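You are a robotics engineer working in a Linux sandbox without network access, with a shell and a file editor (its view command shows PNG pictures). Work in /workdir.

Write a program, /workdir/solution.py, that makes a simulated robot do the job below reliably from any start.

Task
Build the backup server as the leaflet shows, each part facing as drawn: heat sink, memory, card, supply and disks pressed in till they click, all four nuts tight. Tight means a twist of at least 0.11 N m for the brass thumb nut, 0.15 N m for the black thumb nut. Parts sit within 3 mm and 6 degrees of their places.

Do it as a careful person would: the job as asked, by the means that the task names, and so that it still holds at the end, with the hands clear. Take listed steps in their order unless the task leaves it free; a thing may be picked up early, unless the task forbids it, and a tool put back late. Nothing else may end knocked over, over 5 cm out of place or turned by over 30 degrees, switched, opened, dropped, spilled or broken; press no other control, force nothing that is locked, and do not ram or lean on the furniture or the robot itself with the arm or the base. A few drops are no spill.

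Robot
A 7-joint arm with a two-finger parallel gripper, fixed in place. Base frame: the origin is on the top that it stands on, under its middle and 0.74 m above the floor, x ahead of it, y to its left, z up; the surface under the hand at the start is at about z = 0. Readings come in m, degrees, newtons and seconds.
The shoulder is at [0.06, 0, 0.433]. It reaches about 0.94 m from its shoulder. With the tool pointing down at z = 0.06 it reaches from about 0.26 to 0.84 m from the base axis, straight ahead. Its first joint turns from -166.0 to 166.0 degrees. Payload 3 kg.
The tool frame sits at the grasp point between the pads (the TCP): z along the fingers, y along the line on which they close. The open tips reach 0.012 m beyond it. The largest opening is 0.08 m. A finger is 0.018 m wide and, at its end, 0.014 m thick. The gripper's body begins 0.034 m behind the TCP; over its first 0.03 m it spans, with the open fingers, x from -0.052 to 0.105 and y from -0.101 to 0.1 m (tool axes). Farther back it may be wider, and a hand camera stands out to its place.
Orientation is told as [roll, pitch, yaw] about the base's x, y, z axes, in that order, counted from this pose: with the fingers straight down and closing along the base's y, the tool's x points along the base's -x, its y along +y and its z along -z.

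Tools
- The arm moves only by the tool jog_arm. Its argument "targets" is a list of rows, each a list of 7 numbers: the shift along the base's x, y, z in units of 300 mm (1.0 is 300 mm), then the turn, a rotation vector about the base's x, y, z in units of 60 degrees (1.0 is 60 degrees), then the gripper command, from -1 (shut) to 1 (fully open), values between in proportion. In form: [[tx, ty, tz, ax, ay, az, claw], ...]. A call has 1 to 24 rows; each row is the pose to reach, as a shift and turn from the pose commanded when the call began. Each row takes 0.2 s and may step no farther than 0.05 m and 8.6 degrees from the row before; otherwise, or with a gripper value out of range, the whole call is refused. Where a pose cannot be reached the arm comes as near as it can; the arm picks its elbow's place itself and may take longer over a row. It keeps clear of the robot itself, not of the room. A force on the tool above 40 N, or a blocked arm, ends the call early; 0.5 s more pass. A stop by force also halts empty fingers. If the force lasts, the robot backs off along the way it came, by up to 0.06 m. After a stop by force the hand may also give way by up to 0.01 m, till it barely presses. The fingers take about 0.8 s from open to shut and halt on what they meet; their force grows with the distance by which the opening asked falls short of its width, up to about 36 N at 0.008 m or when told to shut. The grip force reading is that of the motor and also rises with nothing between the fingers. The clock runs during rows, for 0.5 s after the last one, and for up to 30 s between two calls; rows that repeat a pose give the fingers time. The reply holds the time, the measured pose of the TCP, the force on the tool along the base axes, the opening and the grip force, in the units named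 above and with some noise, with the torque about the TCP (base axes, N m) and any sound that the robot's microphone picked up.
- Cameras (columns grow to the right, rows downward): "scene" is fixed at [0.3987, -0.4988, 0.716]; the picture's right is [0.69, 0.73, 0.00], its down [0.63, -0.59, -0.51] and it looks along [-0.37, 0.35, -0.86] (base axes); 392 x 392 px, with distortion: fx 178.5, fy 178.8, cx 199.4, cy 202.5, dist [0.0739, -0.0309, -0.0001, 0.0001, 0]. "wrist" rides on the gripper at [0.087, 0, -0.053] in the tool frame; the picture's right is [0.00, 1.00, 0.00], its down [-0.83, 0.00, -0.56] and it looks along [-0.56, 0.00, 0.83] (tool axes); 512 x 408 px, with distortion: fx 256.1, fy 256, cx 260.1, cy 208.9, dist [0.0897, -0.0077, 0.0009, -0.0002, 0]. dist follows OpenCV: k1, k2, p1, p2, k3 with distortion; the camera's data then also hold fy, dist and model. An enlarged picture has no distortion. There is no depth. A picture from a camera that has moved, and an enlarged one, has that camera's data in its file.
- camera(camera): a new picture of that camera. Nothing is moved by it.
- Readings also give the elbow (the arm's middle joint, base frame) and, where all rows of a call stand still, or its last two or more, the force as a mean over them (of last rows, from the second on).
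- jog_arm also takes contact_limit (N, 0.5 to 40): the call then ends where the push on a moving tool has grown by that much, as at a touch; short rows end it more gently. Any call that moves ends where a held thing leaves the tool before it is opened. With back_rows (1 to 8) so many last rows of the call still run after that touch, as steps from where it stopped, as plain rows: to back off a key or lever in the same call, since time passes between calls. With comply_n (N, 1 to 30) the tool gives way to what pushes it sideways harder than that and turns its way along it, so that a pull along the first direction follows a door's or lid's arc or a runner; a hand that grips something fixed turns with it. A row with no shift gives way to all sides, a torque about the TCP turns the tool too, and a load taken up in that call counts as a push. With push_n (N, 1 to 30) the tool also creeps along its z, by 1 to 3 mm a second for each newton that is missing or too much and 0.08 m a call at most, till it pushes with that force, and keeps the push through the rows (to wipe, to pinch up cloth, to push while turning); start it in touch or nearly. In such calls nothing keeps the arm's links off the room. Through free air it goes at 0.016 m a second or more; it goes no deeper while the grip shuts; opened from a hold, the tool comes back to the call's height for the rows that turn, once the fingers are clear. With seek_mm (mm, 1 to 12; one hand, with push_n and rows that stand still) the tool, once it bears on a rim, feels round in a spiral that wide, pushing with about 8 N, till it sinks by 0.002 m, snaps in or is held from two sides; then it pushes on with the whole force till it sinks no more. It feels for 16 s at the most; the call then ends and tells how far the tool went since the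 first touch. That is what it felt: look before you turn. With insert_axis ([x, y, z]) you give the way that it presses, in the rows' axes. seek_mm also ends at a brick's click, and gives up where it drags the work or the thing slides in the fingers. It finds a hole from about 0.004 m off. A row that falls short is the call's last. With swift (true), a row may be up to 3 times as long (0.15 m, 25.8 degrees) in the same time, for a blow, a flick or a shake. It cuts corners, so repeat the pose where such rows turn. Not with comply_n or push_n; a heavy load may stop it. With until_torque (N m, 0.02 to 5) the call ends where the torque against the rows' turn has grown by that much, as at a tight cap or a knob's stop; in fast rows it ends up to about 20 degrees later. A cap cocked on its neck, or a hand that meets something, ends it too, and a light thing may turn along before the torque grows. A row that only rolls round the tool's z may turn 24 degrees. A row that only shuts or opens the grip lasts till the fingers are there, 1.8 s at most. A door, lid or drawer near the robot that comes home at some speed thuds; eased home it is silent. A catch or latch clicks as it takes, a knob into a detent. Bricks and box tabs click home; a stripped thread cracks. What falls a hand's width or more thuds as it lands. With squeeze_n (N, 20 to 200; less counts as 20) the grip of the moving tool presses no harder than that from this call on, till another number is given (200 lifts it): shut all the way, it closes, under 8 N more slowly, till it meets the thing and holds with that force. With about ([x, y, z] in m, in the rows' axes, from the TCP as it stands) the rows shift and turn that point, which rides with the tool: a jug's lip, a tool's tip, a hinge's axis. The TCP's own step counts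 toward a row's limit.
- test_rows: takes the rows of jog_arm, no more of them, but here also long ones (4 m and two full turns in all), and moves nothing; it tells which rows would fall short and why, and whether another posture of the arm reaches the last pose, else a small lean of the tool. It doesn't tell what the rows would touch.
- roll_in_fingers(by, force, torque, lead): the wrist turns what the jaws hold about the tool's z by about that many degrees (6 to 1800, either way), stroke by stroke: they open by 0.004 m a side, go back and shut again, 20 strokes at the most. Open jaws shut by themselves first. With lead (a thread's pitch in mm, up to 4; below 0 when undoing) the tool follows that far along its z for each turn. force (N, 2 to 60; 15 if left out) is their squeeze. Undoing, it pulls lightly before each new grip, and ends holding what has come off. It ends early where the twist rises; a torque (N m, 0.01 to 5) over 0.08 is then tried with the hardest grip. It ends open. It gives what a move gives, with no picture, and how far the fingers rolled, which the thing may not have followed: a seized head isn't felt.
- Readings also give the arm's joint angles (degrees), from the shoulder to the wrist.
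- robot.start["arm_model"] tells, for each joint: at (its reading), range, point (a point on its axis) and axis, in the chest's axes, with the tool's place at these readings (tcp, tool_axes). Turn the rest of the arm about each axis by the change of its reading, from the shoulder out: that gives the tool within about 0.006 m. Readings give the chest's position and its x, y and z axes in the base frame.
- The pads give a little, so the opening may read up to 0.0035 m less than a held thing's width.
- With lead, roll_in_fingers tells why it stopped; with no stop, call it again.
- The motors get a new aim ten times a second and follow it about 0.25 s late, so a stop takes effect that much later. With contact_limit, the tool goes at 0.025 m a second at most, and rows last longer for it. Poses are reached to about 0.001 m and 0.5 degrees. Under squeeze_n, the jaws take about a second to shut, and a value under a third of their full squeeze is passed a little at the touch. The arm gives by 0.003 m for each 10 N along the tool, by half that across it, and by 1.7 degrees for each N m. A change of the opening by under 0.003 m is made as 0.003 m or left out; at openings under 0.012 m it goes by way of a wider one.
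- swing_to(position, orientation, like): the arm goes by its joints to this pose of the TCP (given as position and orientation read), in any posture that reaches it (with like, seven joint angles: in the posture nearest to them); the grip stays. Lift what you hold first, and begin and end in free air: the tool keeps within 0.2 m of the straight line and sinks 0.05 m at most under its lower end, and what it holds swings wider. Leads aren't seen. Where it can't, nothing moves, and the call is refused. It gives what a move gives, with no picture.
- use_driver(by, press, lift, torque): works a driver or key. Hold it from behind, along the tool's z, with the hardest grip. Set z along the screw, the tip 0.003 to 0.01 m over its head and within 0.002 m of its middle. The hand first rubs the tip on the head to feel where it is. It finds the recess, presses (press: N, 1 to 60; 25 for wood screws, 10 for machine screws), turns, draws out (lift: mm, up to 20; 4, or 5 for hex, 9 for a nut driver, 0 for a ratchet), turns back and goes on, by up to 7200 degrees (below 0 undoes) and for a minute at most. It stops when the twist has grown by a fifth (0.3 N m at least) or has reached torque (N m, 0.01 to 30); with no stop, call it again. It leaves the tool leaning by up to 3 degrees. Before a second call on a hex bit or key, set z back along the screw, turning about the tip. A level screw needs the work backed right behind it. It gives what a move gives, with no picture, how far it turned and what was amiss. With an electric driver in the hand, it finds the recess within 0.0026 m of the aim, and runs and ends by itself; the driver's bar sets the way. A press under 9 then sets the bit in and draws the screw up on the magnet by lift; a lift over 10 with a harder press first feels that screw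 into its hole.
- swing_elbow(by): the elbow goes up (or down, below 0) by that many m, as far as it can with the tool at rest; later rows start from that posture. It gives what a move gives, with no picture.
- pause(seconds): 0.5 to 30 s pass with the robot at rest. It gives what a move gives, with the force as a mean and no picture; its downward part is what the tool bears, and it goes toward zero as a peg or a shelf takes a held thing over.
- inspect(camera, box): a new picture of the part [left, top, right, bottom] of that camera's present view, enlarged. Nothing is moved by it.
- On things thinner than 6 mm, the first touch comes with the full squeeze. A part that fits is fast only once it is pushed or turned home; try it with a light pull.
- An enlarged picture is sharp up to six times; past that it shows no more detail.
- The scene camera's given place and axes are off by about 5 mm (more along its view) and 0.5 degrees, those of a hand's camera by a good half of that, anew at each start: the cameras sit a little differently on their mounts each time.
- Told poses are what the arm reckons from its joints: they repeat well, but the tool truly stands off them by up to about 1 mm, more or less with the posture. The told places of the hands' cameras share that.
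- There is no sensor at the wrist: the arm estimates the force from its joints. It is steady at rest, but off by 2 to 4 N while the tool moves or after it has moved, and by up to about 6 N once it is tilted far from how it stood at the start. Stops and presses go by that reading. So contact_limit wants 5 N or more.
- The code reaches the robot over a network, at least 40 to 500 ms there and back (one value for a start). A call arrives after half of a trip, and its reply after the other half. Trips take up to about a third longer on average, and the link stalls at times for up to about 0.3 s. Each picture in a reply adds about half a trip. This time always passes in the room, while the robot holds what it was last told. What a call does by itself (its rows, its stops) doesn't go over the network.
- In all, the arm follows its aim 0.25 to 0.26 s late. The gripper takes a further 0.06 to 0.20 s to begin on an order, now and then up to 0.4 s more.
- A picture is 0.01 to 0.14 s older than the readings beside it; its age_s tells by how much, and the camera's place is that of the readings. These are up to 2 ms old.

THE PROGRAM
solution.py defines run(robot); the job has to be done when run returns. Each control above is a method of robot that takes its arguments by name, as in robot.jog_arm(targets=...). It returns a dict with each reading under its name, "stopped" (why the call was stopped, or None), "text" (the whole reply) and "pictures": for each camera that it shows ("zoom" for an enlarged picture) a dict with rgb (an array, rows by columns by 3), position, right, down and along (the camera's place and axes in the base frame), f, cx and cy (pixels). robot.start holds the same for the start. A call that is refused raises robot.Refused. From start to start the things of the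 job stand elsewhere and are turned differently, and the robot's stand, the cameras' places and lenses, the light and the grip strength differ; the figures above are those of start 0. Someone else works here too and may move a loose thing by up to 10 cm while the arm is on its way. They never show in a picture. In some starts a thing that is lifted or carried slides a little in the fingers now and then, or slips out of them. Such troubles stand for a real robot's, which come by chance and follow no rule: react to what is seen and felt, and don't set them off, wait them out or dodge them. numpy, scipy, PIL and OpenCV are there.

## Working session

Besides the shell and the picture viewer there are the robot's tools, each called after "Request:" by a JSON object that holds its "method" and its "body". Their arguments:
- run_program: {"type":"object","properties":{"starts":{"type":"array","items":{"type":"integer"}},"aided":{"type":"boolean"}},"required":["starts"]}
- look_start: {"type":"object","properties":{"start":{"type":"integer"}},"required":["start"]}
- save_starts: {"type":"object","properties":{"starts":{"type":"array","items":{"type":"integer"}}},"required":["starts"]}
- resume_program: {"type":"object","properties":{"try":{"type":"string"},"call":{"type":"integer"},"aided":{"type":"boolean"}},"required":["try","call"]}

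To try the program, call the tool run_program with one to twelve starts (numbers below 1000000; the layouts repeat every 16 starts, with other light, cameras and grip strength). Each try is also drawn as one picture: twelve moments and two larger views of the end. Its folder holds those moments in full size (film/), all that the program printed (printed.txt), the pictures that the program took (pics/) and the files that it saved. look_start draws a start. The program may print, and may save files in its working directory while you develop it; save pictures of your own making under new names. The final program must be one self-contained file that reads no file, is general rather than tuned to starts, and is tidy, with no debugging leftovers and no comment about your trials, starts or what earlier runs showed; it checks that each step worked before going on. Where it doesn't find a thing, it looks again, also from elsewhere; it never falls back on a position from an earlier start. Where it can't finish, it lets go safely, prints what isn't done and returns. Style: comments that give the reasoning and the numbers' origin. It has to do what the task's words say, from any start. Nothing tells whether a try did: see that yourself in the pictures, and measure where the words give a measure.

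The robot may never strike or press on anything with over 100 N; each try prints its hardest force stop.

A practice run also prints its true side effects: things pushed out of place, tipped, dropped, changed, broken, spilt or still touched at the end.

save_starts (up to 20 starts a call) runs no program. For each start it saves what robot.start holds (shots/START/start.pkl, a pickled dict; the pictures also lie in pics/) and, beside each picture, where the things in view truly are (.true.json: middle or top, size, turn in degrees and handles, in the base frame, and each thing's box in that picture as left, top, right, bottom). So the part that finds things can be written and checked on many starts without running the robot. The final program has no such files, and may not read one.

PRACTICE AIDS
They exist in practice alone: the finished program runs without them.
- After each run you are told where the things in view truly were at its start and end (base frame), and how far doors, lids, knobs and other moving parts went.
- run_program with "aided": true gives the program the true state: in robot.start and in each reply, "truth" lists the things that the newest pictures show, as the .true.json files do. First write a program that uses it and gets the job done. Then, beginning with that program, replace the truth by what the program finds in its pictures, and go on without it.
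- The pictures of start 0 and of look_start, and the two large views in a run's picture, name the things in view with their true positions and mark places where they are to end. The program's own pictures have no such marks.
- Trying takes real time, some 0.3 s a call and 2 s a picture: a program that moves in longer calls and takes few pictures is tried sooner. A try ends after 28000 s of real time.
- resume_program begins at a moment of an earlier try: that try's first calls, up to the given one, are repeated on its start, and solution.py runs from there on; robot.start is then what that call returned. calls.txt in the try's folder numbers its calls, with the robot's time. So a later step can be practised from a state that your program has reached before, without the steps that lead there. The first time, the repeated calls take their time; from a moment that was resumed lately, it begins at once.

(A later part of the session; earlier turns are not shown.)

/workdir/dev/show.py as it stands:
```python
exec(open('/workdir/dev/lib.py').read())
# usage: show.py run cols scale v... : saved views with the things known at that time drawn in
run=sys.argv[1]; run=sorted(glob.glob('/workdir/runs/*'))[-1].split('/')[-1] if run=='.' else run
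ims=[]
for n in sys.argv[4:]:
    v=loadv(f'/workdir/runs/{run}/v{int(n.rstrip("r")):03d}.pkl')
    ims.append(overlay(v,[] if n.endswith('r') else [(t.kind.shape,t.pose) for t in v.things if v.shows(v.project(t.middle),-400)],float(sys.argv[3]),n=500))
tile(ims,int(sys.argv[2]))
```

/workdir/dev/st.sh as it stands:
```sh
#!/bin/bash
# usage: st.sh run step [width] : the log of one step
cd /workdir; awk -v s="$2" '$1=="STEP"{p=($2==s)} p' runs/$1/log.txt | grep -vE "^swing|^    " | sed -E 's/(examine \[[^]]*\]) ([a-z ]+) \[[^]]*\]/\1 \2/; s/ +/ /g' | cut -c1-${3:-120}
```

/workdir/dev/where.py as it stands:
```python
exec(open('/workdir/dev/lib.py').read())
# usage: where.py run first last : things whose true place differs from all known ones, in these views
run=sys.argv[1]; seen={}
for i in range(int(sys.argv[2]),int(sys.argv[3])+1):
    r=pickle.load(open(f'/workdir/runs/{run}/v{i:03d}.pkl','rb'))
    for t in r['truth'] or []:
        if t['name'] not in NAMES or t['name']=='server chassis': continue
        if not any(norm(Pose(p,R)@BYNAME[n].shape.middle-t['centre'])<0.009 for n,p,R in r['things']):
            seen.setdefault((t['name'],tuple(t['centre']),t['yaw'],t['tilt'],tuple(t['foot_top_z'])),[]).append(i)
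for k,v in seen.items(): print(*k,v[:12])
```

Request:
{"method": "run_program", "body": {"starts": [48,49,50,52,53,54,55,56,57,59,61,62], "aided": true}}

```text
start 48: the program ran to its end; ended at 2536 s after 1333 calls; force stops 0; side effects: none; picture: runs/041_start48/film.png
truly, at the start (base frame, m): server chassis middle [0.313, -0.047, 0.065], turned -90.0 degrees; mainboard middle [0.366, 0.332, 0.02], turned -91.0 degrees; processor middle [0.212, 0.365, 0.019], turned -91.0 degrees; cooling fan middle [0.275, -0.255, 0.033], turned -90.0 degrees; cooling fan middle [0.275, -0.31, 0.033], turned -90.0 degrees; clamp bar middle [0.325, -0.468, 0.013], turned -90.0 degrees; brass thumb nut middle [0.204, 0.23, 0.019], turned -91.0 degrees; brass thumb nut middle [0.203, 0.18, 0.019], turned -91.0 degrees; heat sink middle [0.211, 0.295, 0.024], turned -91.0 degrees; memory module middle [0.409, 0.191, 0.023], turned -91.0 degrees; memory module middle [0.359, 0.192, 0.023], turned -91.0 degrees; network card middle [0.294, 0.194, 0.031], turned -91.0 degrees; power supply middle [0.187, -0.298, 0.028], turned -90.0 degrees; hard disk middle [0.391, -0.275, 0.068], turned -90.0 degrees; hard disk middle [0.345, -0.275, 0.068], turned -90.0 degrees; hard disk middle [0.437, -0.275, 0.068], turned -90.0 degrees
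truly, at the end (base frame, m): server chassis middle [0.314, -0.051, 0.065], turned -90.0 degrees; mainboard middle [0.279, 0.031, 0.027], turned -89.0 degrees; cooling fan middle [0.275, -0.255, 0.033], turned -90.0 degrees; cooling fan middle [0.275, -0.31, 0.033], turned -90.0 degrees; clamp bar middle [0.325, -0.468, 0.013], turned -90.0 degrees; brass thumb nut middle [0.324, -0.022, 0.029], turned -31.0 degrees; brass thumb nut middle [0.229, 0.083, 0.029], turned -116.0 degrees; heat sink middle [0.249, -0.002, 0.04], turned -89.0 degrees; memory module middle [0.33, 0.047, 0.033], turned -89.0 degrees; memory module middle [0.307, 0.047, 0.033], turned -89.0 degrees; network card middle [0.274, 0.083, 0.042], turned -89.0 degrees; power supply middle [0.187, -0.298, 0.028], turned -90.0 degrees; hard disk middle [0.391, -0.275, 0.068], turned -90.0 degrees; hard disk middle [0.345, -0.275, 0.068], turned -90.0 degrees; hard disk middle [0.437, -0.275, 0.068], turned -90.0 degrees; hard disk middle [0.437, -0.38, 0.068], turned -90.0 degrees
0+247 1+457 2+697 3+176 4+46 5+58 6+438 7+294

start 49: the program ran to its end; ended at 2182 s after 1484 calls; force stops 0; side effects: none; picture: runs/041_start49/film.png
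truly, at the start (base frame, m): server chassis middle [0.32, -0.035, 0.065], turned -87.0 degrees; mainboard middle [0.365, 0.335, 0.02], turned -90.0 degrees; cooling fan middle [0.275, -0.255, 0.033], turned -90.0 degrees; cooling fan middle [0.275, -0.31, 0.033], turned -90.0 degrees; clamp bar middle [0.325, -0.468, 0.013], turned -90.0 degrees; memory module middle [0.41, 0.195, 0.023], turned -90.0 degrees; memory module middle [0.36, 0.195, 0.023], turned -90.0 degrees; network card middle [0.295, 0.195, 0.031], turned -90.0 degrees; power supply middle [0.187, -0.298, 0.028], turned -90.0 degrees; hard disk middle [0.391, -0.275, 0.068], turned -90.0 degrees; hard disk middle [0.345, -0.275, 0.068], turned -90.0 degrees; hard disk middle [0.437, -0.275, 0.068], turned -90.0 degrees; hard disk middle [0.437, -0.38, 0.068], turned -90.0 degrees; hard disk middle [0.391, -0.38, 0.068], turned -90.0 degrees; hard disk middle [0.345, -0.38, 0.068], turned -90.0 degrees; black thumb nut middle [0.246, -0.429, 0.017], turned -148.0 degrees
truly, at the end (base frame, m): server chassis middle [0.321, -0.037, 0.065], turned -87.0 degrees; mainboard middle [0.283, 0.042, 0.027], turned -87.0 degrees; cooling fan middle [0.275, -0.255, 0.033], turned -90.0 degrees; cooling fan middle [0.275, -0.31, 0.033], turned -90.0 degrees; clamp bar middle [0.325, -0.468, 0.013], turned -90.0 degrees; brass thumb nut middle [0.23, 0.093, 0.029], turned -160.0 degrees; brass thumb nut middle [0.33, -0.008, 0.029], turned -27.0 degrees; heat sink middle [0.255, 0.009, 0.04], turned -87.0 degrees; memory module middle [0.31, 0.06, 0.033], turned -87.0 degrees; memory module middle [0.333, 0.061, 0.033], turned -87.0 degrees; network card middle [0.26, 0.084, 0.049], turned -87.0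 degrees; power supply middle [0.187, -0.298, 0.028], turned -90.0 degrees; hard disk middle [0.391, -0.275, 0.068], turned -90.0 degrees; hard disk middle [0.345, -0.275, 0.068], turned -90.0 degrees; hard disk middle [0.437, -0.275, 0.068], turned -90.0 degrees; hard disk middle [0.437, -0.38, 0.068], turned -90.0 degrees
0+71 1+362 2+413 3+126 4+44 5+274 6+332 7-421

start 50: the program ran to its end; ended at 1758 s after 853 calls; force stops 0; side effects: none; picture: runs/041_start50/film.png
truly, at the start (base frame, m): server chassis middle [0.319, 0.002, 0.065], turned -93.0 degrees; mainboard middle [0.365, 0.385, 0.02], turned -90.0 degrees; processor middle [0.21, 0.415, 0.019], turned -90.0 degrees; cooling fan middle [0.275, -0.205, 0.033], turned -90.0 degrees; cooling fan middle [0.275, -0.26, 0.033], turned -90.0 degrees; clamp bar middle [0.396, -0.408, 0.013], turned -101.0 degrees; brass thumb nut middle [0.205, 0.23, 0.019], turned -90.0 degrees; heat sink middle [0.21, 0.345, 0.024], turned -90.0 degrees; memory module middle [0.41, 0.245, 0.023], turned -90.0 degrees; memory module middle [0.36, 0.245, 0.023], turned -90.0 degrees; network card middle [0.295, 0.245, 0.031], turned -90.0 degrees; power supply middle [0.187, -0.248, 0.028], turned -90.0 degrees; hard disk middle [0.391, -0.225, 0.068], turned -90.0 degrees; hard disk middle [0.345, -0.225, 0.068], turned -90.0 degrees; hard disk middle [0.437, -0.225, 0.068], turned -90.0 degrees; hard disk middle [0.437, -0.33, 0.068], turned -90.0 degrees
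truly, at the end (base frame, m): server chassis middle [0.32, 0.002, 0.065], turned -93.0 degrees; mainboard middle [0.29, 0.086, 0.027], turned -93.0 degrees; cooling fan middle [0.275, -0.205, 0.033], turned -90.0 degrees; cooling fan middle [0.275, -0.26, 0.033], turned -90.0 degrees; clamp bar middle [0.396, -0.408, 0.013], turned -102.0 degrees; brass thumb nut middle [0.331, 0.031, 0.029], turned 67.0 degrees; brass thumb nut middle [0.242, 0.141, 0.029], turned -164.0 degrees; heat sink middle [0.259, 0.056, 0.04], turned -93.0 degrees; memory module middle [0.319, 0.101, 0.033], turned -93.0 degrees; memory module middle [0.342, 0.1, 0.033], turned -93.0 degrees; network card middle [0.289, 0.138, 0.041], turned -92.0 degrees; power supply middle [0.187, -0.248, 0.028], turned -90.0 degrees; hard disk middle [0.391, -0.225, 0.068], turned -90.0 degrees; hard disk middle [0.345, -0.225, 0.068], turned -90.0 degrees; hard disk middle [0.437, -0.225, 0.068], turned -90.0 degrees; hard disk middle [0.437, -0.33, 0.068], turned -90.0 degrees
0+78 1+393 2+464 3+65 4+50 5+188 6+210 7+159

start 52: the program ran to its end; ended at 1720 s after 1081 calls; force stops 0; side effects: none; picture: runs/041_start52/film.png
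truly, at the start (base frame, m): server chassis middle [0.276, 0.01, 0.065], turned -90.0 degrees; mainboard middle [0.315, 0.385, 0.02], turned -90.0 degrees; processor middle [0.16, 0.415, 0.019], turned -90.0 degrees; cooling fan middle [0.225, -0.205, 0.033], turned -90.0 degrees; cooling fan middle [0.245, -0.345, 0.033], turned -64.0 degrees; clamp bar middle [0.275, -0.418, 0.013], turned -90.0 degrees; heat sink middle [0.052, 0.283, 0.016], turned 89.0 degrees; memory module middle [0.36, 0.245, 0.023], turned -90.0 degrees; memory module middle [0.31, 0.245, 0.023], turned -90.0 degrees; power supply middle [0.137, -0.248, 0.028], turned -90.0 degrees; hard disk middle [0.341, -0.225, 0.068], turned -90.0 degrees; hard disk middle [0.295, -0.225, 0.068], turned -90.0 degrees; hard disk middle [0.387, -0.225, 0.068], turned -90.0 degrees; hard disk middle [0.387, -0.33, 0.068], turned -90.0 degrees; hard disk middle [0.341, -0.33, 0.068], turned -90.0 degrees; hard disk middle [0.295, -0.33, 0.068], turned -90.0 degrees
truly, at the end (base frame, m): server chassis middle [0.277, 0.01, 0.065], turned -90.0 degrees; mainboard middle [0.243, 0.092, 0.026], turned -90.0 degrees; cooling fan middle [0.225, -0.205, 0.033], turned -90.0 degrees; cooling fan middle [0.245, -0.345, 0.033], turned -64.0 degrees; clamp bar middle [0.275, -0.418, 0.013], turned -90.0 degrees; heat sink middle [0.213, 0.06, 0.04], turned 90.0 degrees; memory module middle [0.271, 0.108, 0.033], turned -90.0 degrees; memory module middle [0.294, 0.108, 0.033], turned -90.0 degrees; power supply middle [0.137, -0.248, 0.028], turned -90.0 degrees; hard disk middle [0.341, -0.225, 0.068], turned -90.0 degrees; hard disk middle [0.295, -0.225, 0.068], turned -90.0 degrees; hard disk middle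 [0.387, -0.225, 0.068], turned -90.0 degrees; hard disk middle [0.387, -0.33, 0.068], turned -90.0 degrees; hard disk middle [0.341, -0.33, 0.068], turned -90.0 degrees; hard disk middle [0.295, -0.33, 0.068], turned -90.0 degrees; black thumb nut middle [0.189, -0.324, 0.017], turned 148.0 degrees
0+49 1+526 2+295 3+142 4+96 5+98 6+48 7-344

start 53: the program ran to its end; ended at 1970 s after 883 calls; force stops 1, the hardest at 52 N; side effects: none; picture: runs/041_start53/film.png
truly, at the start (base frame, m): server chassis middle [0.32, -0.042, 0.065], turned -94.0 degrees; mainboard middle [0.365, 0.335, 0.02], turned -90.0 degrees; processor middle [0.21, 0.365, 0.019], turned -90.0 degrees; cooling fan middle [0.275, -0.255, 0.033], turned -90.0 degrees; cooling fan middle [0.275, -0.31, 0.033], turned -90.0 degrees; clamp bar middle [0.388, -0.468, 0.013], turned -93.0 degrees; brass thumb nut middle [0.113, 0.349, 0.009], turned 108.0 degrees; brass thumb nut middle [0.111, 0.242, 0.009], turned -139.0 degrees; heat sink middle [0.21, 0.295, 0.024], turned -90.0 degrees; memory module middle [0.41, 0.195, 0.023], turned -90.0 degrees; memory module middle [0.36, 0.195, 0.023], turned -90.0 degrees; network card middle [0.295, 0.195, 0.031], turned -90.0 degrees; power supply middle [0.187, -0.298, 0.028], turned -90.0 degrees; hard disk middle [0.391, -0.275, 0.068], turned -90.0 degrees; hard disk middle [0.345, -0.275, 0.068], turned -90.0 degrees; hard disk middle [0.437, -0.275, 0.068], turned -90.0 degrees
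truly, at the end (base frame, m): server chassis middle [0.32, -0.044, 0.065], turned -94.0 degrees; mainboard middle [0.293, 0.041, 0.027], turned -94.0 degrees; cooling fan middle [0.275, -0.264, 0.034], turned -90.0 degrees; cooling fan middle [0.275, -0.31, 0.033], turned -90.0 degrees; clamp bar middle [0.388, -0.468, 0.013], turned -93.0 degrees; brass thumb nut middle [0.246, 0.097, 0.029], turned 89.0 degrees; brass thumb nut middle [0.332, -0.015, 0.029], turned 133.0 degrees; heat sink middle [0.261, 0.011, 0.04], turned -94.0 degrees; memory module middle [0.345, 0.054, 0.033], turned -94.0 degrees; memory module middle [0.322, 0.055, 0.033], turned -94.0 degrees; network card middle [0.292, 0.093, 0.041], turned -94.0 degrees; power supply middle [0.187, -0.298, 0.028], turned -90.0 degrees; hard disk middle [0.345, -0.275, 0.068], turned -91.0 degrees; hard disk middle [0.391, -0.38, 0.068], turned -90.0 degrees; hard disk middle [0.345, -0.38, 0.068], turned -90.0 degrees; black thumb nut middle [0.265, -0.405, 0.017], turned -90.0 degrees
0+103 1+531 2+512 3+53 4+59 5+53 6+54 7+408

start 54: the program ran to its end; ended at 1577 s after 807 calls; force stops 0; side effects: none; picture: runs/041_start54/film.png
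truly, at the start (base frame, m): server chassis middle [0.314, 0.056, 0.065], turned -93.0 degrees; mainboard middle [0.366, 0.439, 0.02], turned -90.0 degrees; processor middle [0.21, 0.468, 0.019], turned -90.0 degrees; cooling fan middle [0.275, -0.155, 0.033], turned -90.0 degrees; cooling fan middle [0.275, -0.21, 0.033], turned -90.0 degrees; clamp bar middle [0.368, -0.366, 0.013], turned 79.0 degrees; brass thumb nut middle [0.112, 0.279, 0.009], turned -104.0 degrees; brass thumb nut middle [0.207, 0.283, 0.019], turned -90.0 degrees; heat sink middle [0.211, 0.398, 0.024], turned -90.0 degrees; memory module middle [0.412, 0.299, 0.023], turned -90.0 degrees; memory module middle [0.362, 0.299, 0.023], turned -90.0 degrees; network card middle [0.297, 0.298, 0.031], turned -90.0 degrees; power supply middle [0.187, -0.198, 0.028], turned -90.0 degrees; hard disk middle [0.391, -0.175, 0.068], turned -90.0 degrees; hard disk middle [0.345, -0.175, 0.068], turned -90.0 degrees; hard disk middle [0.437, -0.175, 0.068], turned -90.0 degrees
truly, at the end (base frame, m): server chassis middle [0.315, 0.056, 0.065], turned -93.0 degrees; mainboard middle [0.285, 0.141, 0.027], turned -93.0 degrees; cooling fan middle [0.275, -0.155, 0.033], turned -90.0 degrees; cooling fan middle [0.275, -0.21, 0.033], turned -90.0 degrees; clamp bar middle [0.368, -0.366, 0.013], turned 79.0 degrees; brass thumb nut middle [0.327, 0.085, 0.029], turned 154.0 degrees; brass thumb nut middle [0.239, 0.196, 0.029], turned -69.0 degrees; heat sink middle [0.254, 0.11, 0.04], turned -92.0 degrees; memory module middle [0.314, 0.155, 0.033], turned -93.0 degrees; memory module middle [0.337, 0.154, 0.033], turned -93.0 degrees; network card middle [0.284, 0.193, 0.041], turned -93.0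 degrees; power supply middle [0.187, -0.198, 0.028], turned -90.0 degrees; hard disk middle [0.391, -0.175, 0.068], turned -90.0 degrees; hard disk middle [0.345, -0.175, 0.068], turned -90.0 degrees; hard disk middle [0.391, -0.28, 0.068], turned -90.0 degrees; hard disk middle [0.345, -0.28, 0.068], turned -90.0 degrees
0+48 1+304 2+488 3+143 4+112 5+49 6+142 7+167

start 55: the program ran to its end; ended at 9415 s after 24391 calls; force stops 0; side effects: none; picture: runs/041_start55/film.png
truly, at the start (base frame, m): server chassis middle [0.276, 0.013, 0.065], turned -91.0 degrees; mainboard middle [0.315, 0.385, 0.02], turned -90.0 degrees; cooling fan middle [0.225, -0.205, 0.033], turned -90.0 degrees; cooling fan middle [0.263, -0.351, 0.033], turned 13.0 degrees; clamp bar middle [0.275, -0.418, 0.013], turned -90.0 degrees; brass thumb nut middle [0.089, 0.408, 0.012], turned -67.0 degrees; memory module middle [0.36, 0.245, 0.023], turned -90.0 degrees; memory module middle [0.31, 0.245, 0.023], turned -90.0 degrees; network card middle [0.245, 0.245, 0.031], turned -90.0 degrees; power supply middle [0.06, -0.343, 0.026], turned -12.0 degrees; hard disk middle [0.341, -0.225, 0.068], turned -90.0 degrees; hard disk middle [0.295, -0.225, 0.068], turned -90.0 degrees; hard disk middle [0.387, -0.225, 0.068], turned -90.0 degrees; hard disk middle [0.387, -0.33, 0.068], turned -90.0 degrees; hard disk middle [0.341, -0.33, 0.068], turned -90.0 degrees; hard disk middle [0.295, -0.33, 0.068], turned -90.0 degrees
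truly, at the end (base frame, m): server chassis middle [0.277, 0.016, 0.065], turned -91.0 degrees; mainboard middle [0.245, 0.098, 0.027], turned -91.0 degrees; cooling fan middle [0.225, -0.205, 0.033], turned -90.0 degrees; cooling fan middle [0.263, -0.351, 0.033], turned 12.0 degrees; clamp bar middle [0.275, -0.418, 0.013], turned -90.0 degrees; brass thumb nut middle [0.288, 0.044, 0.029], turned 24.0 degrees; brass thumb nut middle [0.196, 0.152, 0.029], turned -137.0 degrees; heat sink middle [0.214, 0.067, 0.04], turned -91.0 degrees; memory module middle [0.27, 0.027, 0.018], turned 117.0 degrees; memory module middle [0.273, 0.113, 0.033], turned -91.0 degrees; network card middle [0.315, 0.384, 0.014], turned -129.0 degrees; power supply middle [0.056, -0.341, 0.025], turned -13.0 degrees; hard disk middle [0.341, -0.225, 0.068], turned -90.0 degrees; hard disk middle [0.295, -0.225, 0.068], turned -90.0 degrees; hard disk middle [0.387, -0.225, 0.068], turned -90.0 degrees; hard disk middle [0.387, -0.33, 0.068], turned -90.0 degrees
0+48 1+519 2+485 3+71 4+154 5+3106 6-1590 7-3308

start 56: the program ran to its end; ended at 1320 s after 531 calls; force stops 0; side effects: none; picture: runs/041_start56/film.png
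truly, at the start (base frame, m): server chassis middle [0.349, -0.106, 0.065], turned -135.0 degrees; mainboard middle [0.636, 0.12, 0.02], turned -135.0 degrees; processor middle [0.548, 0.251, 0.019], turned -135.0 degrees; cooling fan middle [0.156, -0.233, 0.033], turned -135.0 degrees; cooling fan middle [0.071, -0.33, 0.033], turned -170.0 degrees; clamp bar middle [0.04, -0.419, 0.013], turned -135.0 degrees; brass thumb nut middle [0.359, 0.237, 0.009], turned 113.0 degrees; brass thumb nut middle [0.336, 0.204, 0.009], turned 5.0 degrees; heat sink middle [0.499, 0.202, 0.024], turned -135.0 degrees; memory module middle [0.569, -0.011, 0.023], turned -135.0 degrees; memory module middle [0.534, 0.025, 0.023], turned -135.0 degrees; network card middle [0.488, 0.071, 0.031], turned -135.0 degrees; power supply middle [0.063, -0.202, 0.028], turned -135.0 degrees; hard disk middle [0.223, -0.33, 0.068], turned -135.0 degrees; hard disk middle [0.191, -0.297, 0.068], turned -135.0 degrees; hard disk middle [0.256, -0.362, 0.068], turned -135.0 degrees
truly, at the end (base frame, m): server chassis middle [0.349, -0.105, 0.065], turned -135.0 degrees; mainboard middle [0.384, -0.023, 0.027], turned -135.0 degrees; cooling fan middle [0.156, -0.233, 0.033], turned -135.0 degrees; cooling fan middle [0.071, -0.33, 0.033], turned -170.0 degrees; clamp bar middle [0.04, -0.419, 0.013], turned -135.0 degrees; brass thumb nut middle [0.637, 0.121, 0.017], turned 113.0 degrees; brass thumb nut middle [0.386, 0.049, 0.029], turned -31.0 degrees; heat sink middle [0.34, -0.024, 0.04], turned -135.0 degrees; memory module middle [0.431, -0.048, 0.033], turned -135.0 degrees; memory module middle [0.415, -0.032, 0.033], turned -135.0 degrees; network card middle [0.418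, 0.016, 0.041], turned -135.0 degrees; power supply middle [0.063, -0.202, 0.028], turned -135.0 degrees; hard disk middle [0.223, -0.33, 0.068], turned -135.0 degrees; hard disk middle [0.191, -0.297, 0.068], turned -135.0 degrees; hard disk middle [0.256, -0.362, 0.068], turned -135.0 degrees; hard disk middle [0.182, -0.436, 0.068], turned -135.0 degrees
0+45 1+431 2-440 3+39 4+41 5+59 6+53 7+96

start 57: the program ran to its end; ended at 1922 s after 957 calls; force stops 0; side effects: none; picture: runs/041_start57/film.png
truly, at the start (base frame, m): server chassis middle [0.263, -0.053, 0.065], turned -89.0 degrees; mainboard middle [0.315, 0.335, 0.02], turned -90.0 degrees; cooling fan middle [0.236, -0.391, 0.033], turned -137.0 degrees; cooling fan middle [0.225, -0.31, 0.033], turned -90.0 degrees; clamp bar middle [0.275, -0.468, 0.013], turned -90.0 degrees; memory module middle [0.36, 0.195, 0.023], turned -90.0 degrees; memory module middle [0.31, 0.195, 0.023], turned -90.0 degrees; network card middle [0.245, 0.195, 0.031], turned -90.0 degrees; power supply middle [0.137, -0.298, 0.028], turned -90.0 degrees; hard disk middle [0.341, -0.275, 0.068], turned -90.0 degrees; hard disk middle [0.295, -0.275, 0.068], turned -90.0 degrees; hard disk middle [0.387, -0.275, 0.068], turned -90.0 degrees; hard disk middle [0.387, -0.38, 0.068], turned -90.0 degrees; hard disk middle [0.341, -0.38, 0.068], turned -90.0 degrees; hard disk middle [0.295, -0.38, 0.068], turned -90.0 degrees; black thumb nut middle [0.097, -0.429, 0.017], turned -109.0 degrees
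truly, at the end (base frame, m): server chassis middle [0.264, -0.053, 0.065], turned -88.0 degrees; mainboard middle [0.227, 0.028, 0.027], turned -88.0 degrees; cooling fan middle [0.236, -0.391, 0.033], turned -137.0 degrees; cooling fan middle [0.225, -0.31, 0.033], turned -90.0 degrees; clamp bar middle [0.275, -0.468, 0.013], turned -90.0 degrees; brass thumb nut middle [0.176, 0.079, 0.029], turned -149.0 degrees; brass thumb nut middle [0.273, -0.024, 0.029], turned 19.0 degrees; heat sink middle [0.198, -0.005, 0.04], turned -88.0 degrees; memory module middle [0.255, 0.045, 0.033], turned -89.0 degrees; memory module middle [0.278, 0.045, 0.033], turned -88.0 degrees; network card middle [0.222, 0.08, 0.041], turned -89.0 degrees; power supply middle [0.137, -0.298, 0.028], turned -90.0 degrees; hard disk middle [0.341, -0.275, 0.068], turned -90.0 degrees; hard disk middle [0.295, -0.275, 0.068], turned -90.0 degrees; hard disk middle [0.387, -0.275, 0.068], turned -90.0 degrees; hard disk middle [0.387, -0.38, 0.068], turned -90.0 degrees
0+56 1+839 2+505 3+50 4+50 5+101 6+54 7+152

start 59: the program ran to its end; ended at 3192 s after 1494 calls; force stops 0; side effects: none; picture: runs/041_start59/film.png
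truly, at the start (base frame, m): server chassis middle [0.337, -0.055, 0.065], turned -91.0 degrees; mainboard middle [0.363, 0.345, 0.02], turned -89.0 degrees; processor middle [0.208, 0.374, 0.019], turned -89.0 degrees; cooling fan middle [0.302, -0.287, 0.033], turned 60.0 degrees; cooling fan middle [0.286, -0.384, 0.033], turned -108.0 degrees; clamp bar middle [0.355, -0.471, 0.013], turned -96.0 degrees; brass thumb nut middle [0.204, 0.239, 0.019], turned -89.0 degrees; brass thumb nut middle [0.205, 0.189, 0.019], turned -89.0 degrees; heat sink middle [0.209, 0.304, 0.024], turned -89.0 degrees; memory module middle [0.41, 0.206, 0.023], turned -89.0 degrees; memory module middle [0.36, 0.205, 0.023], turned -89.0 degrees; network card middle [0.295, 0.205, 0.031], turned -89.0 degrees; power supply middle [0.187, -0.298, 0.028], turned -90.0 degrees; hard disk middle [0.391, -0.275, 0.068], turned -90.0 degrees; hard disk middle [0.345, -0.275, 0.068], turned -90.0 degrees; hard disk middle [0.437, -0.275, 0.068], turned -90.0 degrees
truly, at the end (base frame, m): server chassis middle [0.338, -0.056, 0.065], turned -92.0 degrees; mainboard middle [0.307, 0.027, 0.027], turned -92.0 degrees; cooling fan middle [0.302, -0.287, 0.033], turned 60.0 degrees; cooling fan middle [0.286, -0.386, 0.033], turned -103.0 degrees; clamp bar middle [0.355, -0.471, 0.013], turned -96.0 degrees; brass thumb nut middle [0.258, 0.082, 0.029], turned -131.0 degrees; brass thumb nut middle [0.349, -0.027, 0.029], turned -85.0 degrees; heat sink middle [0.276, -0.004, 0.04], turned -92.0 degrees; memory module middle [0.335, 0.042, 0.033], turned -92.0 degrees; memory module middle [0.269, -0.357, 0.01], turned 4.0 degrees; network card middle [0.305, 0.079, 0.041], turned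 -92.0 degrees; power supply middle [0.187, -0.298, 0.028], turned -90.0 degrees; hard disk middle [0.391, -0.275, 0.068], turned -90.0 degrees; hard disk middle [0.345, -0.275, 0.068], turned -90.0 degrees; hard disk middle [0.437, -0.38, 0.068], turned -90.0 degrees; hard disk middle [0.391, -0.38, 0.068], turned -90.0 degrees
0+55 1+383 2+355 3+61 4+49 5+287 6-1629 7+226

start 61: the program ran to its end; ended at 1942 s after 987 calls; force stops 0; side effects: none; picture: runs/041_start61/film.png
truly, at the start (base frame, m): server chassis middle [0.271, -0.001, 0.065], turned -87.0 degrees; processor middle [0.16, 0.425, 0.019], turned -91.0 degrees; cooling fan middle [0.225, -0.205, 0.033], turned -90.0 degrees; cooling fan middle [0.263, -0.312, 0.033], turned 177.0 degrees; clamp bar middle [0.275, -0.418, 0.013], turned -90.0 degrees; brass thumb nut middle [0.04, 0.312, 0.009], turned -70.0 degrees; heat sink middle [0.159, 0.355, 0.024], turned -91.0 degrees; memory module middle [0.356, 0.25, 0.023], turned -91.0 degrees; power supply middle [0.137, -0.248, 0.028], turned -90.0 degrees; hard disk middle [0.341, -0.225, 0.068], turned -90.0 degrees; hard disk middle [0.295, -0.225, 0.068], turned -90.0 degrees; hard disk middle [0.387, -0.225, 0.068], turned -90.0 degrees; hard disk middle [0.387, -0.33, 0.068], turned -90.0 degrees; hard disk middle [0.341, -0.33, 0.068], turned -90.0 degrees; hard disk middle [0.295, -0.33, 0.068], turned -90.0 degrees; black thumb nut middle [0.202, -0.382, 0.017], turned -78.0 degrees
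truly, at the end (base frame, m): server chassis middle [0.27, -0.001, 0.065], turned -87.0 degrees; mainboard middle [0.233, 0.078, 0.027], turned -87.0 degrees; cooling fan middle [0.225, -0.205, 0.033], turned -90.0 degrees; cooling fan middle [0.263, -0.312, 0.033], turned 177.0 degrees; clamp bar middle [0.275, -0.418, 0.013], turned -90.0 degrees; brass thumb nut middle [0.279, 0.028, 0.029], turned 72.0 degrees; brass thumb nut middle [0.18, 0.129, 0.029], turned -139.0 degrees; heat sink middle [0.204, 0.044, 0.04], turned -87.0 degrees; memory module middle [0.26, 0.095, 0.033], turned -87.0 degrees; memory module middle [0.283, 0.097, 0.033], turned -87.0 degrees; network card middle [0.226, 0.13, 0.041], turned -87.0 degrees; power supply middle [0.137, -0.248, 0.028], turned -90.0 degrees; hard disk middle [0.341, -0.225, 0.068], turned -90.0 degrees; hard disk middle [0.295, -0.225, 0.068], turned -90.0 degrees; hard disk middle [0.387, -0.225, 0.068], turned -90.0 degrees; hard disk middle [0.387, -0.33, 0.068], turned -90.0 degrees
0+186 1+537 2+562 3+100 4+100 5+181 6+47 7+106

start 62: the program ran to its end; ended at 2339 s after 1558 calls; force stops 0; side effects: none; picture: runs/041_start62/film.png
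truly, at the start (base frame, m): server chassis middle [0.273, 0.022, 0.065], turned -89.0 degrees; mainboard middle [0.315, 0.385, 0.02], turned -90.0 degrees; cooling fan middle [0.225, -0.205, 0.033], turned -90.0 degrees; cooling fan middle [0.246, -0.295, 0.033], turned 127.0 degrees; clamp bar middle [0.262, -0.427, 0.013], turned -103.0 degrees; heat sink middle [0.018, 0.345, 0.016], turned 143.0 degrees; memory module middle [0.36, 0.245, 0.023], turned -90.0 degrees; memory module middle [0.31, 0.245, 0.023], turned -90.0 degrees; network card middle [0.245, 0.245, 0.031], turned -90.0 degrees; power supply middle [0.137, -0.248, 0.028], turned -90.0 degrees; hard disk middle [0.341, -0.225, 0.068], turned -90.0 degrees; hard disk middle [0.295, -0.225, 0.068], turned -90.0 degrees; hard disk middle [0.387, -0.225, 0.068], turned -90.0 degrees; hard disk middle [0.387, -0.33, 0.068], turned -90.0 degrees; hard disk middle [0.341, -0.33, 0.068], turned -90.0 degrees; hard disk middle [0.295, -0.33, 0.068], turned -90.0 degrees
truly, at the end (base frame, m): server chassis middle [0.273, 0.023, 0.065], turned -90.0 degrees; mainboard middle [0.24, 0.104, 0.027], turned -90.0 degrees; cooling fan middle [0.225, -0.205, 0.033], turned -90.0 degrees; cooling fan middle [0.246, -0.295, 0.033], turned 127.0 degrees; clamp bar middle [0.262, -0.427, 0.013], turned -103.0 degrees; brass thumb nut middle [0.364, -0.105, 0.016], turned 23.0 degrees; brass thumb nut middle [0.189, 0.157, 0.029], turned -137.0 degrees; heat sink middle [0.21, 0.072, 0.04], turned 90.0 degrees; memory module middle [0.291, 0.121, 0.033], turned -90.0 degrees; memory module middle [0.268, 0.121, 0.033], turned -89.0 degrees; network card middle [0.235, 0.156, 0.041], turned -90.0 degrees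; power supply middle [0.137, -0.248, 0.028], turned -90.0 degrees; hard disk middle [0.341, -0.225, 0.068], turned -90.0 degrees; hard disk middle [0.295, -0.225, 0.068], turned -90.0 degrees; hard disk middle [0.387, -0.225, 0.068], turned -90.0 degrees; hard disk middle [0.387, -0.33, 0.068], turned -90.0 degrees
0+50 1+571 2-1126 3+224 4+42 5+47 6+93 7+48
```

```bash
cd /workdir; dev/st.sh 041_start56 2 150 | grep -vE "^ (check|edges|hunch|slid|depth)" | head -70
```

```text
STEP 2 brass thumb nut False 8
choose brass thumb nut 3.03 cost 2.88 width 17.50 lean 84 yaw -157 4879
 examine ['v068'] brass thumb nut [348.86 231.89 8.89] 22 90.00
pick brass thumb nut off plan [-0.39 -0.87 0.14] [ 0. -0. -0.02]
 gripped 16.80 [ 0.13 0.64 -0.12]
 load v069 0.86 [ 0.07 -0.16 0.23] [-0.08 -0.13 -0.02]
 lowered [-0.13 0.05 -0.39] [-0.9 0.1 0.6]
choose brass thumb nut 2.66 cost 2.28 width 17.50 lean -48 yaw 0 6366
TROUBLE 327 found no clear way to [0.68 0.139 0.061]
choose brass thumb nut 1.86 cost 2.28 width 17.50 lean -48 yaw 0 11698
TROUBLE 328 found no clear way to [0.68 0.139 0.061]
choose brass thumb nut 1.57 cost 2.28 width 17.50 lean -48 yaw 0 14078
TROUBLE 329 found no clear way to [0.68 0.139 0.061]
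choose brass thumb nut 1.48 cost 2.28 width 17.50 lean -48 yaw 0 14878
TROUBLE 330 found no clear way to [0.68 0.139 0.061]
choose brass thumb nut 1.44 cost 2.28 width 17.50 lean -48 yaw 0 15026
TROUBLE 331 found no clear way to [0.68 0.139 0.061]
choose brass thumb nut 1.43 cost 2.28 width 17.50 lean -48 yaw 0 15064
TROUBLE 332 found no clear way to [0.68 0.139 0.061]
choose brass thumb nut 1.42 cost 2.28 width 17.50 lean -48 yaw 0 15048
TROUBLE 333 found no clear way to [0.68 0.139 0.061]
choose brass thumb nut 1.42 cost 2.28 width 17.50 lean -48 yaw 0 15018
TROUBLE 334 found no clear way to [0.68 0.139 0.061]
choose brass thumb nut 1.42 cost 2.28 width 17.50 lean -48 yaw 0 15013
TROUBLE 335 found no clear way to [0.68 0.139 0.061]
choose brass thumb nut 1.42 cost 2.28 width 17.50 lean -48 yaw 0 15012
TROUBLE 336 found no clear way to [0.68 0.139 0.061]
choose brass thumb nut 1.42 cost 2.28 width 17.50 lean -48 yaw 0 15004
TROUBLE 337 found no clear way to [0.68 0.139 0.061]
choose brass thumb nut 1.42 cost 2.28 width 17.50 lean -48 yaw 0 14998
TROUBLE 338 found no clear way to [0.68 0.139 0.061]
FAILED 2 gave up on the brass thumb nut
== checkpoint 2 338 cpu 629.69 t 1030.00 MB 327
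```

```bash
cd /workdir; dev/st.sh 041_start62 2 150 | grep -vE "^ (check|edges|hunch|slid|depth|examine)" | head -90
```

```text
STEP 2 brass thumb nut False 16
choose brass thumb nut 1.74 cost 1.80 width 22.10 lean 0 yaw -77 4805
pick brass thumb nut off plan [ 0.26 0.05 -0.19] [ 0. -0.01 0.63]
 gripped 21.80 [-0.31 0.09 0.08]
 rough v082 [0.79, 0.79, 0.79, 0.08, 0.09, 0.05, 0.1, 0.04, 0.12, 0.2, 0.08, 0.15, 0.79, 0.79, 0.8, 0.25, 0.15, 0.2, 0.15, 0.08, 0.15, 0.12, 0.06, 0.1
 load v083 0.76 [-0.12 -0.01 -0.03] [ 0.16 -0.23 -0.01]
 lowered [ 0.37 -0.16 0.15] [ 0.8 -1.6 1.9]
choose brass thumb nut 2.87 cost 2.12 width 17.50 lean -52 yaw 15 4420
pick brass thumb nut off plan [-1.25 -0.83 -0.15] [ 0.12 0.16 -1.57]
 gripped 17.10 [-0.06 0.26 -0.01]
TROUBLE 418 the part slipped out of the fingers
 closer v093 2 0.72 0.72 [ 364. -105. 15.] -102 78
 closer v093 2 0.30 0.30 [ 364. -102. 17.] -127 88
 closer v093 2 0.72 0.72 [ 364. -105. 15.] -102 78
TROUBLE 444 no grip suits the brass thumb nut
 closer v095 2 0.72 0.67 [ 365. -105. 15.] -102 77
 closer v095 2 0.28 0.26 [ 363. -102. 17.] -139 88
 closer v095 2 0.72 0.67 [ 365. -105. 15.] -102 78
TROUBLE 455 no grip suits the brass thumb nut
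 closer v097 2 0.73 0.63 [ 365. -105. 16.] -102 77
 closer v097 2 0.29 0.25 [ 364. -100. 16.] 156 88
 closer v097 2 0.74 0.64 [ 365. -105. 16.] -102 77
TROUBLE 475 no grip suits the brass thumb nut
 closer v099 2 0.73 0.59 [ 365. -105. 15.] -102 78
 closer v099 2 0.32 0.26 [ 364. -101. 17.] -97 88
 closer v099 2 0.73 0.59 [ 365. -105. 15.] -102 78
TROUBLE 487 no grip suits the brass thumb nut
 closer v101 2 0.71 0.53 [ 365. -105. 15.] -102 78
 closer v101 2 0.31 0.23 [ 364. -101. 17.] 159 88
 closer v101 2 0.72 0.54 [ 365. -105. 15.] -102 78
TROUBLE 560 no grip suits the brass thumb nut
 closer v127 2 0.72 0.50 [ 364. -105. 15.] -102 78
 closer v127 2 0.23 0.16 [ 363. -108. 19.] -2 29
 closer v127 2 0.72 0.50 [ 364. -105. 15.] -102 78
TROUBLE 728 no grip suits the brass thumb nut
 closer v185 2 0.72 0.47 [ 364. -105. 16.] -102 77
 closer v185 2 0.29 0.19 [ 363. -102. 14.] 145 88
 closer v185 2 0.72 0.46 [ 364. -105. 16.] -102 77
TROUBLE 893 no grip suits the brass thumb nut
 closer v243 2 0.72 0.43 [ 365. -105. 15.] -102 77
 closer v243 2 0.29 0.17 [ 364. -100. 15.] 127 88
 closer v243 2 0.72 0.43 [ 365. -105. 15.] -102 78
FAILED 2 the brass thumb nut is not to be found
== checkpoint 2 1224 cpu 621.81 t 1881.90 MB 497
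```

```bash
cd /workdir; for a in "49 7" "52 7"; do set -- $a; dev/st.sh 041_start$1 $2 130 | grep -vE "^ (check|edges|slid|depth|examine)|^unfold" | head -48; done
```

```text
STEP 7 card True 23
choose card 5.78 cost 0.00 width 13.80 lean 0 yaw -177 4
pick card off plan [ 0.23 -0.71 0.06] [-0.01 0.02 -0.28]
 gripped 13.30 [ 0.22 0.38 -0.17]
DROP 1083 [264. 93.6 129.1]
TROUBLE 1084 forced drop
 closer v177 2 0.50 0.00 [259. 84. 49.] 93 133
 closer v177 2 0.27 0.27 [261. 87. 45.] 93 46
 closer v177 2 0.14 0.14 [276. 94. 41.] -87 0
FAILED 7 the card is not to be found
== checkpoint 7 1468 cpu 541.33 t 2180.50 MB 427
STEP 7 card True 19
choose card 5.80 cost 0.00 width 13.80 lean 0 yaw 180 4
pick card off plan [-1.64 -0.09 0.27] [0.02 0.01 0.15]
 gripped 13.20 [-0.39 0.27 0.04]
DROP 747 [230.9 168. 126.5]
TROUBLE 748 forced drop
FAILED 7 the card is not to be found
== checkpoint 7 1081 cpu 345.90 t 1719.00 MB 408
```

```bash
cd /workdir; dev/st.sh 041_start59 6 130 | grep -vE "^ (check|edges|slid|depth|examine|hunch)|^unfold" | head -75
```

```text
STEP 6 memory module True 19
choose memory module 5.77 cost 0.00 width 68.00 lean 0 yaw 178 4
pick memory module off plan [-0.04 0.19 0.02] [0.01 0.01 0.01]
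 gripped 67.20 [0.63 0.35 0.31]
DROP 618 [372.6 87.8 107. ]
TROUBLE 619 forced drop
 closer v129 2 0.73 0.73 [357. 142. 1.] -88 86
 closer v129 2 0.72 0.72 [357. 142. 1.] 92 86
 closer v129 2 0.74 0.74 [357. 142. 1.] 92 87
shove memory module [393.59 141.85 13.4 ] [-66. 0. 0.] False 0 30
 shoved [327.8 141.6 13.5] [2.4 2.2 1.5] None
TROUBLE 669 the memory module had to be moved to get a grip on it
 closer v131 2 0.02 0.02 [357. 142. 1.] 92 87
 closer v141 2 0.73 0.73 [301. 136. 2.] -59 90
 closer v141 2 0.74 0.74 [301. 136. 2.] 121 90
 closer v141 2 0.73 0.73 [301. 136. 2.] -59 90
choose memory module 1.35 cost 2.47 width 30.00 lean 0 yaw 121 474
pick memory module off plan [ 0.99 0.54 -0.19] [-0.03 0.51 0.01]
 gripped 28.90 [ 0.19 0.2 -0.88]
 rough v144 [0.45, 0.45, 0.45, 0.09, 0.09, 0.11, 0.04, 0.06, 0.06, 0.07, 0.07, 0.09, 0.45, 0.46, 0.31, 0.07, 0.05, 0.06, 0.03, 0.0
TROUBLE 731 the part slipped out of the fingers
 closer v153 2 0.76 0.76 [ 264. -355. 10.] 0 92
 closer v153 2 0.75 0.75 [ 264. -355. 10.] 180 90
 closer v153 2 0.75 0.75 [ 264. -355. 10.] 180 90
shove memory module [ 220.84 -318.79 21.15] [ 16.09 -13.5 0. ] False 0 0
 shoved [ 236.5 -331.8 21. ] [ 0.2 2.9 -0.1] None
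TROUBLE 766 the memory module had to be moved to get a grip on it
 closer v155 2 0.78 0.72 [ 267. -358. 10.] -175 90
 closer v155 2 0.77 0.71 [ 267. -358. 10.] 5 90
 closer v155 2 0.77 0.71 [ 267. -358. 10.] 5 90
TROUBLE 779 no grip suits the memory module
 closer v157 2 0.78 0.67 [ 267. -358. 9.] 5 90
 closer v157 2 0.77 0.67 [ 267. -358. 9.] -175 91
 closer v157 2 0.77 0.67 [ 267. -358. 9.] -175 90
TROUBLE 788 no grip suits the memory module
 closer v159 2 0.77 0.62 [ 267. -358. 9.] 5 90
 closer v159 2 0.77 0.62 [ 267. -358. 10.] -175 90
 closer v159 2 0.77 0.62 [ 267. -358. 10.] 5 90
TROUBLE 797 no grip suits the memory module
 closer v161 2 0.77 0.58 [ 267. -358. 10.] 5 90
 closer v161 2 0.77 0.57 [ 267. -358. 10.] -175 90
 closer v161 2 0.77 0.58 [ 267. -358. 10.] -175 90
 closer v171 2 0.76 0.57 [ 267. -358. 10.] -175 92
 closer v171 2 0.77 0.58 [ 267. -358. 10.] 5 90
 closer v171 2 0.53 0.53 [ 251. -360. 9.] -175 92
 closer v173 2 0.78 0.59 [ 267. -358. 9.] 5 90
 closer v173 2 0.78 0.58 [ 267. -358. 9.] -175 90
 closer v173 2 0.29 0.29 [ 235. -363. 44.] 101 88
TROUBLE 836 no grip suits the memory module
 closer v175 2 0.77 0.54 [ 267. -358. 10.] -175 90
 closer v175 2 0.77 0.54 [ 267. -358. 10.] 5 90
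 closer v175 2 0.77 0.54 [ 267. -358. 10.] 5 90
 closer v185 2 0.77 0.53 [ 267. -359. 10.] -175 90
 closer v185 2 0.77 0.53 [ 267. -359. 10.] 5 90
 closer v185 2 0.53 0.53 [ 251. -360. 10.] -175 92
TROUBLE 900 no grip suits the memory module
 closer v203 2 0.78 0.50 [ 267. -359. 10.] 5 90
 closer v203 2 0.78 0.50 [ 267. -359. 10.] -175 90
 closer v203 2 0.78 0.50 [ 267. -359. 10.] 5 90
 closer v213 2 0.74 0.48 [ 267. -359. 9.] -175 91
 closer v213 2 0.74 0.48 [ 267. -359. 9.] 5 91
 closer v213 2 0.30 0.30 [ 235. -363. 44.] 96 88
 closer v223 2 0.78 0.50 [ 266. -359. 10.] -175 90
 closer v223 2 0.78 0.51 [ 266. -359. 10.] 5 90
 closer v223 2 0.16 0.16 [ 261. -363. 56.] -13 120
TROUBLE 1043 no grip suits the memory module
 closer v265 2 0.77 0.46 [ 267. -359. 10.] 5 90
 closer v265 2 0.76 0.46 [ 267. -359. 10.] -175 90
 closer v265 2 0.77 0.46 [ 267. -359. 10.] 5 90
 closer v275 2 0.76 0.46 [ 267. -359. 10.] -175 90
 closer v275 2 0.75 0.45 [ 267. -359. 10.] 5 90
 closer v275 2 0.51 0.51 [ 251. -360. 10.] -175 92
 closer v285 2 0.76 0.46 [ 267. -358. 10.] -175 90
 closer v285 2 0.32 0.32 [ 235. -361. 9.] 4 90
 closer v285 2 0.23 0.23 [ 232. -363. 41.] 34 87
```

```bash
cd /workdir; python3 dev/show.py 041_start49 3 0.8 177 178 179 >/dev/null; cp /tmp/m.png /tmp/a.png; python3 dev/show.py 041_start59 3 0.8 155 156 161 > /dev/null; python3 - <<'E'
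import cv2,numpy as np
a=cv2.imread('/tmp/a.png');b=cv2.imread('/tmp/m.png');cv2.imwrite('/tmp/m.png',np.vstack([a,b]))
E
python3 dev/where.py 041_start52 115 200 2>&1 | cut -c1-200 | tail; dev/st.sh 041_start52 7 130 | head -30; dev/st.sh 041_start49 7 130 | head -30
```

```text
STEP 7 card True 19
choose card 5.80 cost 0.00 width 13.80 lean 0 yaw 180 4
 examine ['v108'] card [243.78 244.58 8.16] -90 0.00
pick card off plan [-1.64 -0.09 0.27] [0.02 0.01 0.15]
 gripped 13.20 [-0.39 0.27 0.04]
DROP 747 [230.9 168. 126.5]
TROUBLE 748 forced drop
 check fan 0.89 [ 224. -205. 33.]
 check black thumb nut 0.87 [ 188. -324. 17.]
 edges 56 57591
 edges 45 40030
 check power supply 0.85 [ 136. -248. 28.]
 check blue disk 0.74 [ 386. -225. 68.]
 check blue disk 0.79 [ 340. -225. 68.]
 check fan 0.88 [ 224. -205. 33.]
 edges 60 50305
 edges 15 6354
 edges 25 14783
 edges 49 11087
 edges 28 12824
 check power supply 0.80 [ 136. -248. 28.]
 check orange disk 0.82 [ 294. -225. 68.]
 check orange disk 0.76 [ 340. -330. 68.]
 check blue disk 0.77 [ 386. -330. 68.]
 check blue disk 0.77 [ 386. -225. 68.]
 check blue disk 0.75 [ 294. -330. 68.]
 check blue disk 0.76 [ 340. -225. 68.]
 check fan 0.88 [ 244. -345. 33.]
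 check fan 0.83 [ 224. -205. 33.]
 check black thumb nut 0.89 [ 76. -346. 9.]
STEP 7 card True 23
choose card 5.78 cost 0.00 width 13.80 lean 0 yaw -177 4
 examine ['v176'] card [294.17 194.47 7.96] -91 0.00
pick card off plan [ 0.23 -0.71 0.06] [-0.01 0.02 -0.28]
 gripped 13.30 [ 0.22 0.38 -0.17]
DROP 1083 [264. 93.6 129.1]
TROUBLE 1084 forced drop
 edges 51 13687
 examine ['v177', 'v178'] card [243.73 78.3 64.3 ] 93 133.30
 closer v177 2 0.50 0.00 [259. 84. 49.] 93 133
 examine ['v177', 'v178'] card [246.12 88.62 29.72] 98 42.40
 closer v177 2 0.27 0.27 [261. 87. 45.] 93 46
 examine ['v177', 'v178'] card [257. 87.37 25.48] 93 0.20
 closer v177 2 0.14 0.14 [276. 94. 41.] -87 0
 edges 86 88523
 edges 116 128908
 check power supply 0.73 [ 186. -297. 28.]
 check fan 0.86 [ 275. -254. 33.]
 edges 88 102298
 edges 81 27531
 edges 56 20783
 edges 23 18524
 edges 21 8226
 check power supply 0.73 [ 186. -297. 28.]
 check orange disk 0.73 [ 344. -274. 68.]
 check orange disk 0.68 [ 391. -379. 68.]
 check blue disk 0.71 [ 345. -379. 68.]
 check blue disk 0.64 [ 437. -274. 68.]
 check blue disk 0.69 [ 437. -379. 68.]
 check blue disk 0.66 [ 391. -274. 68.]
```

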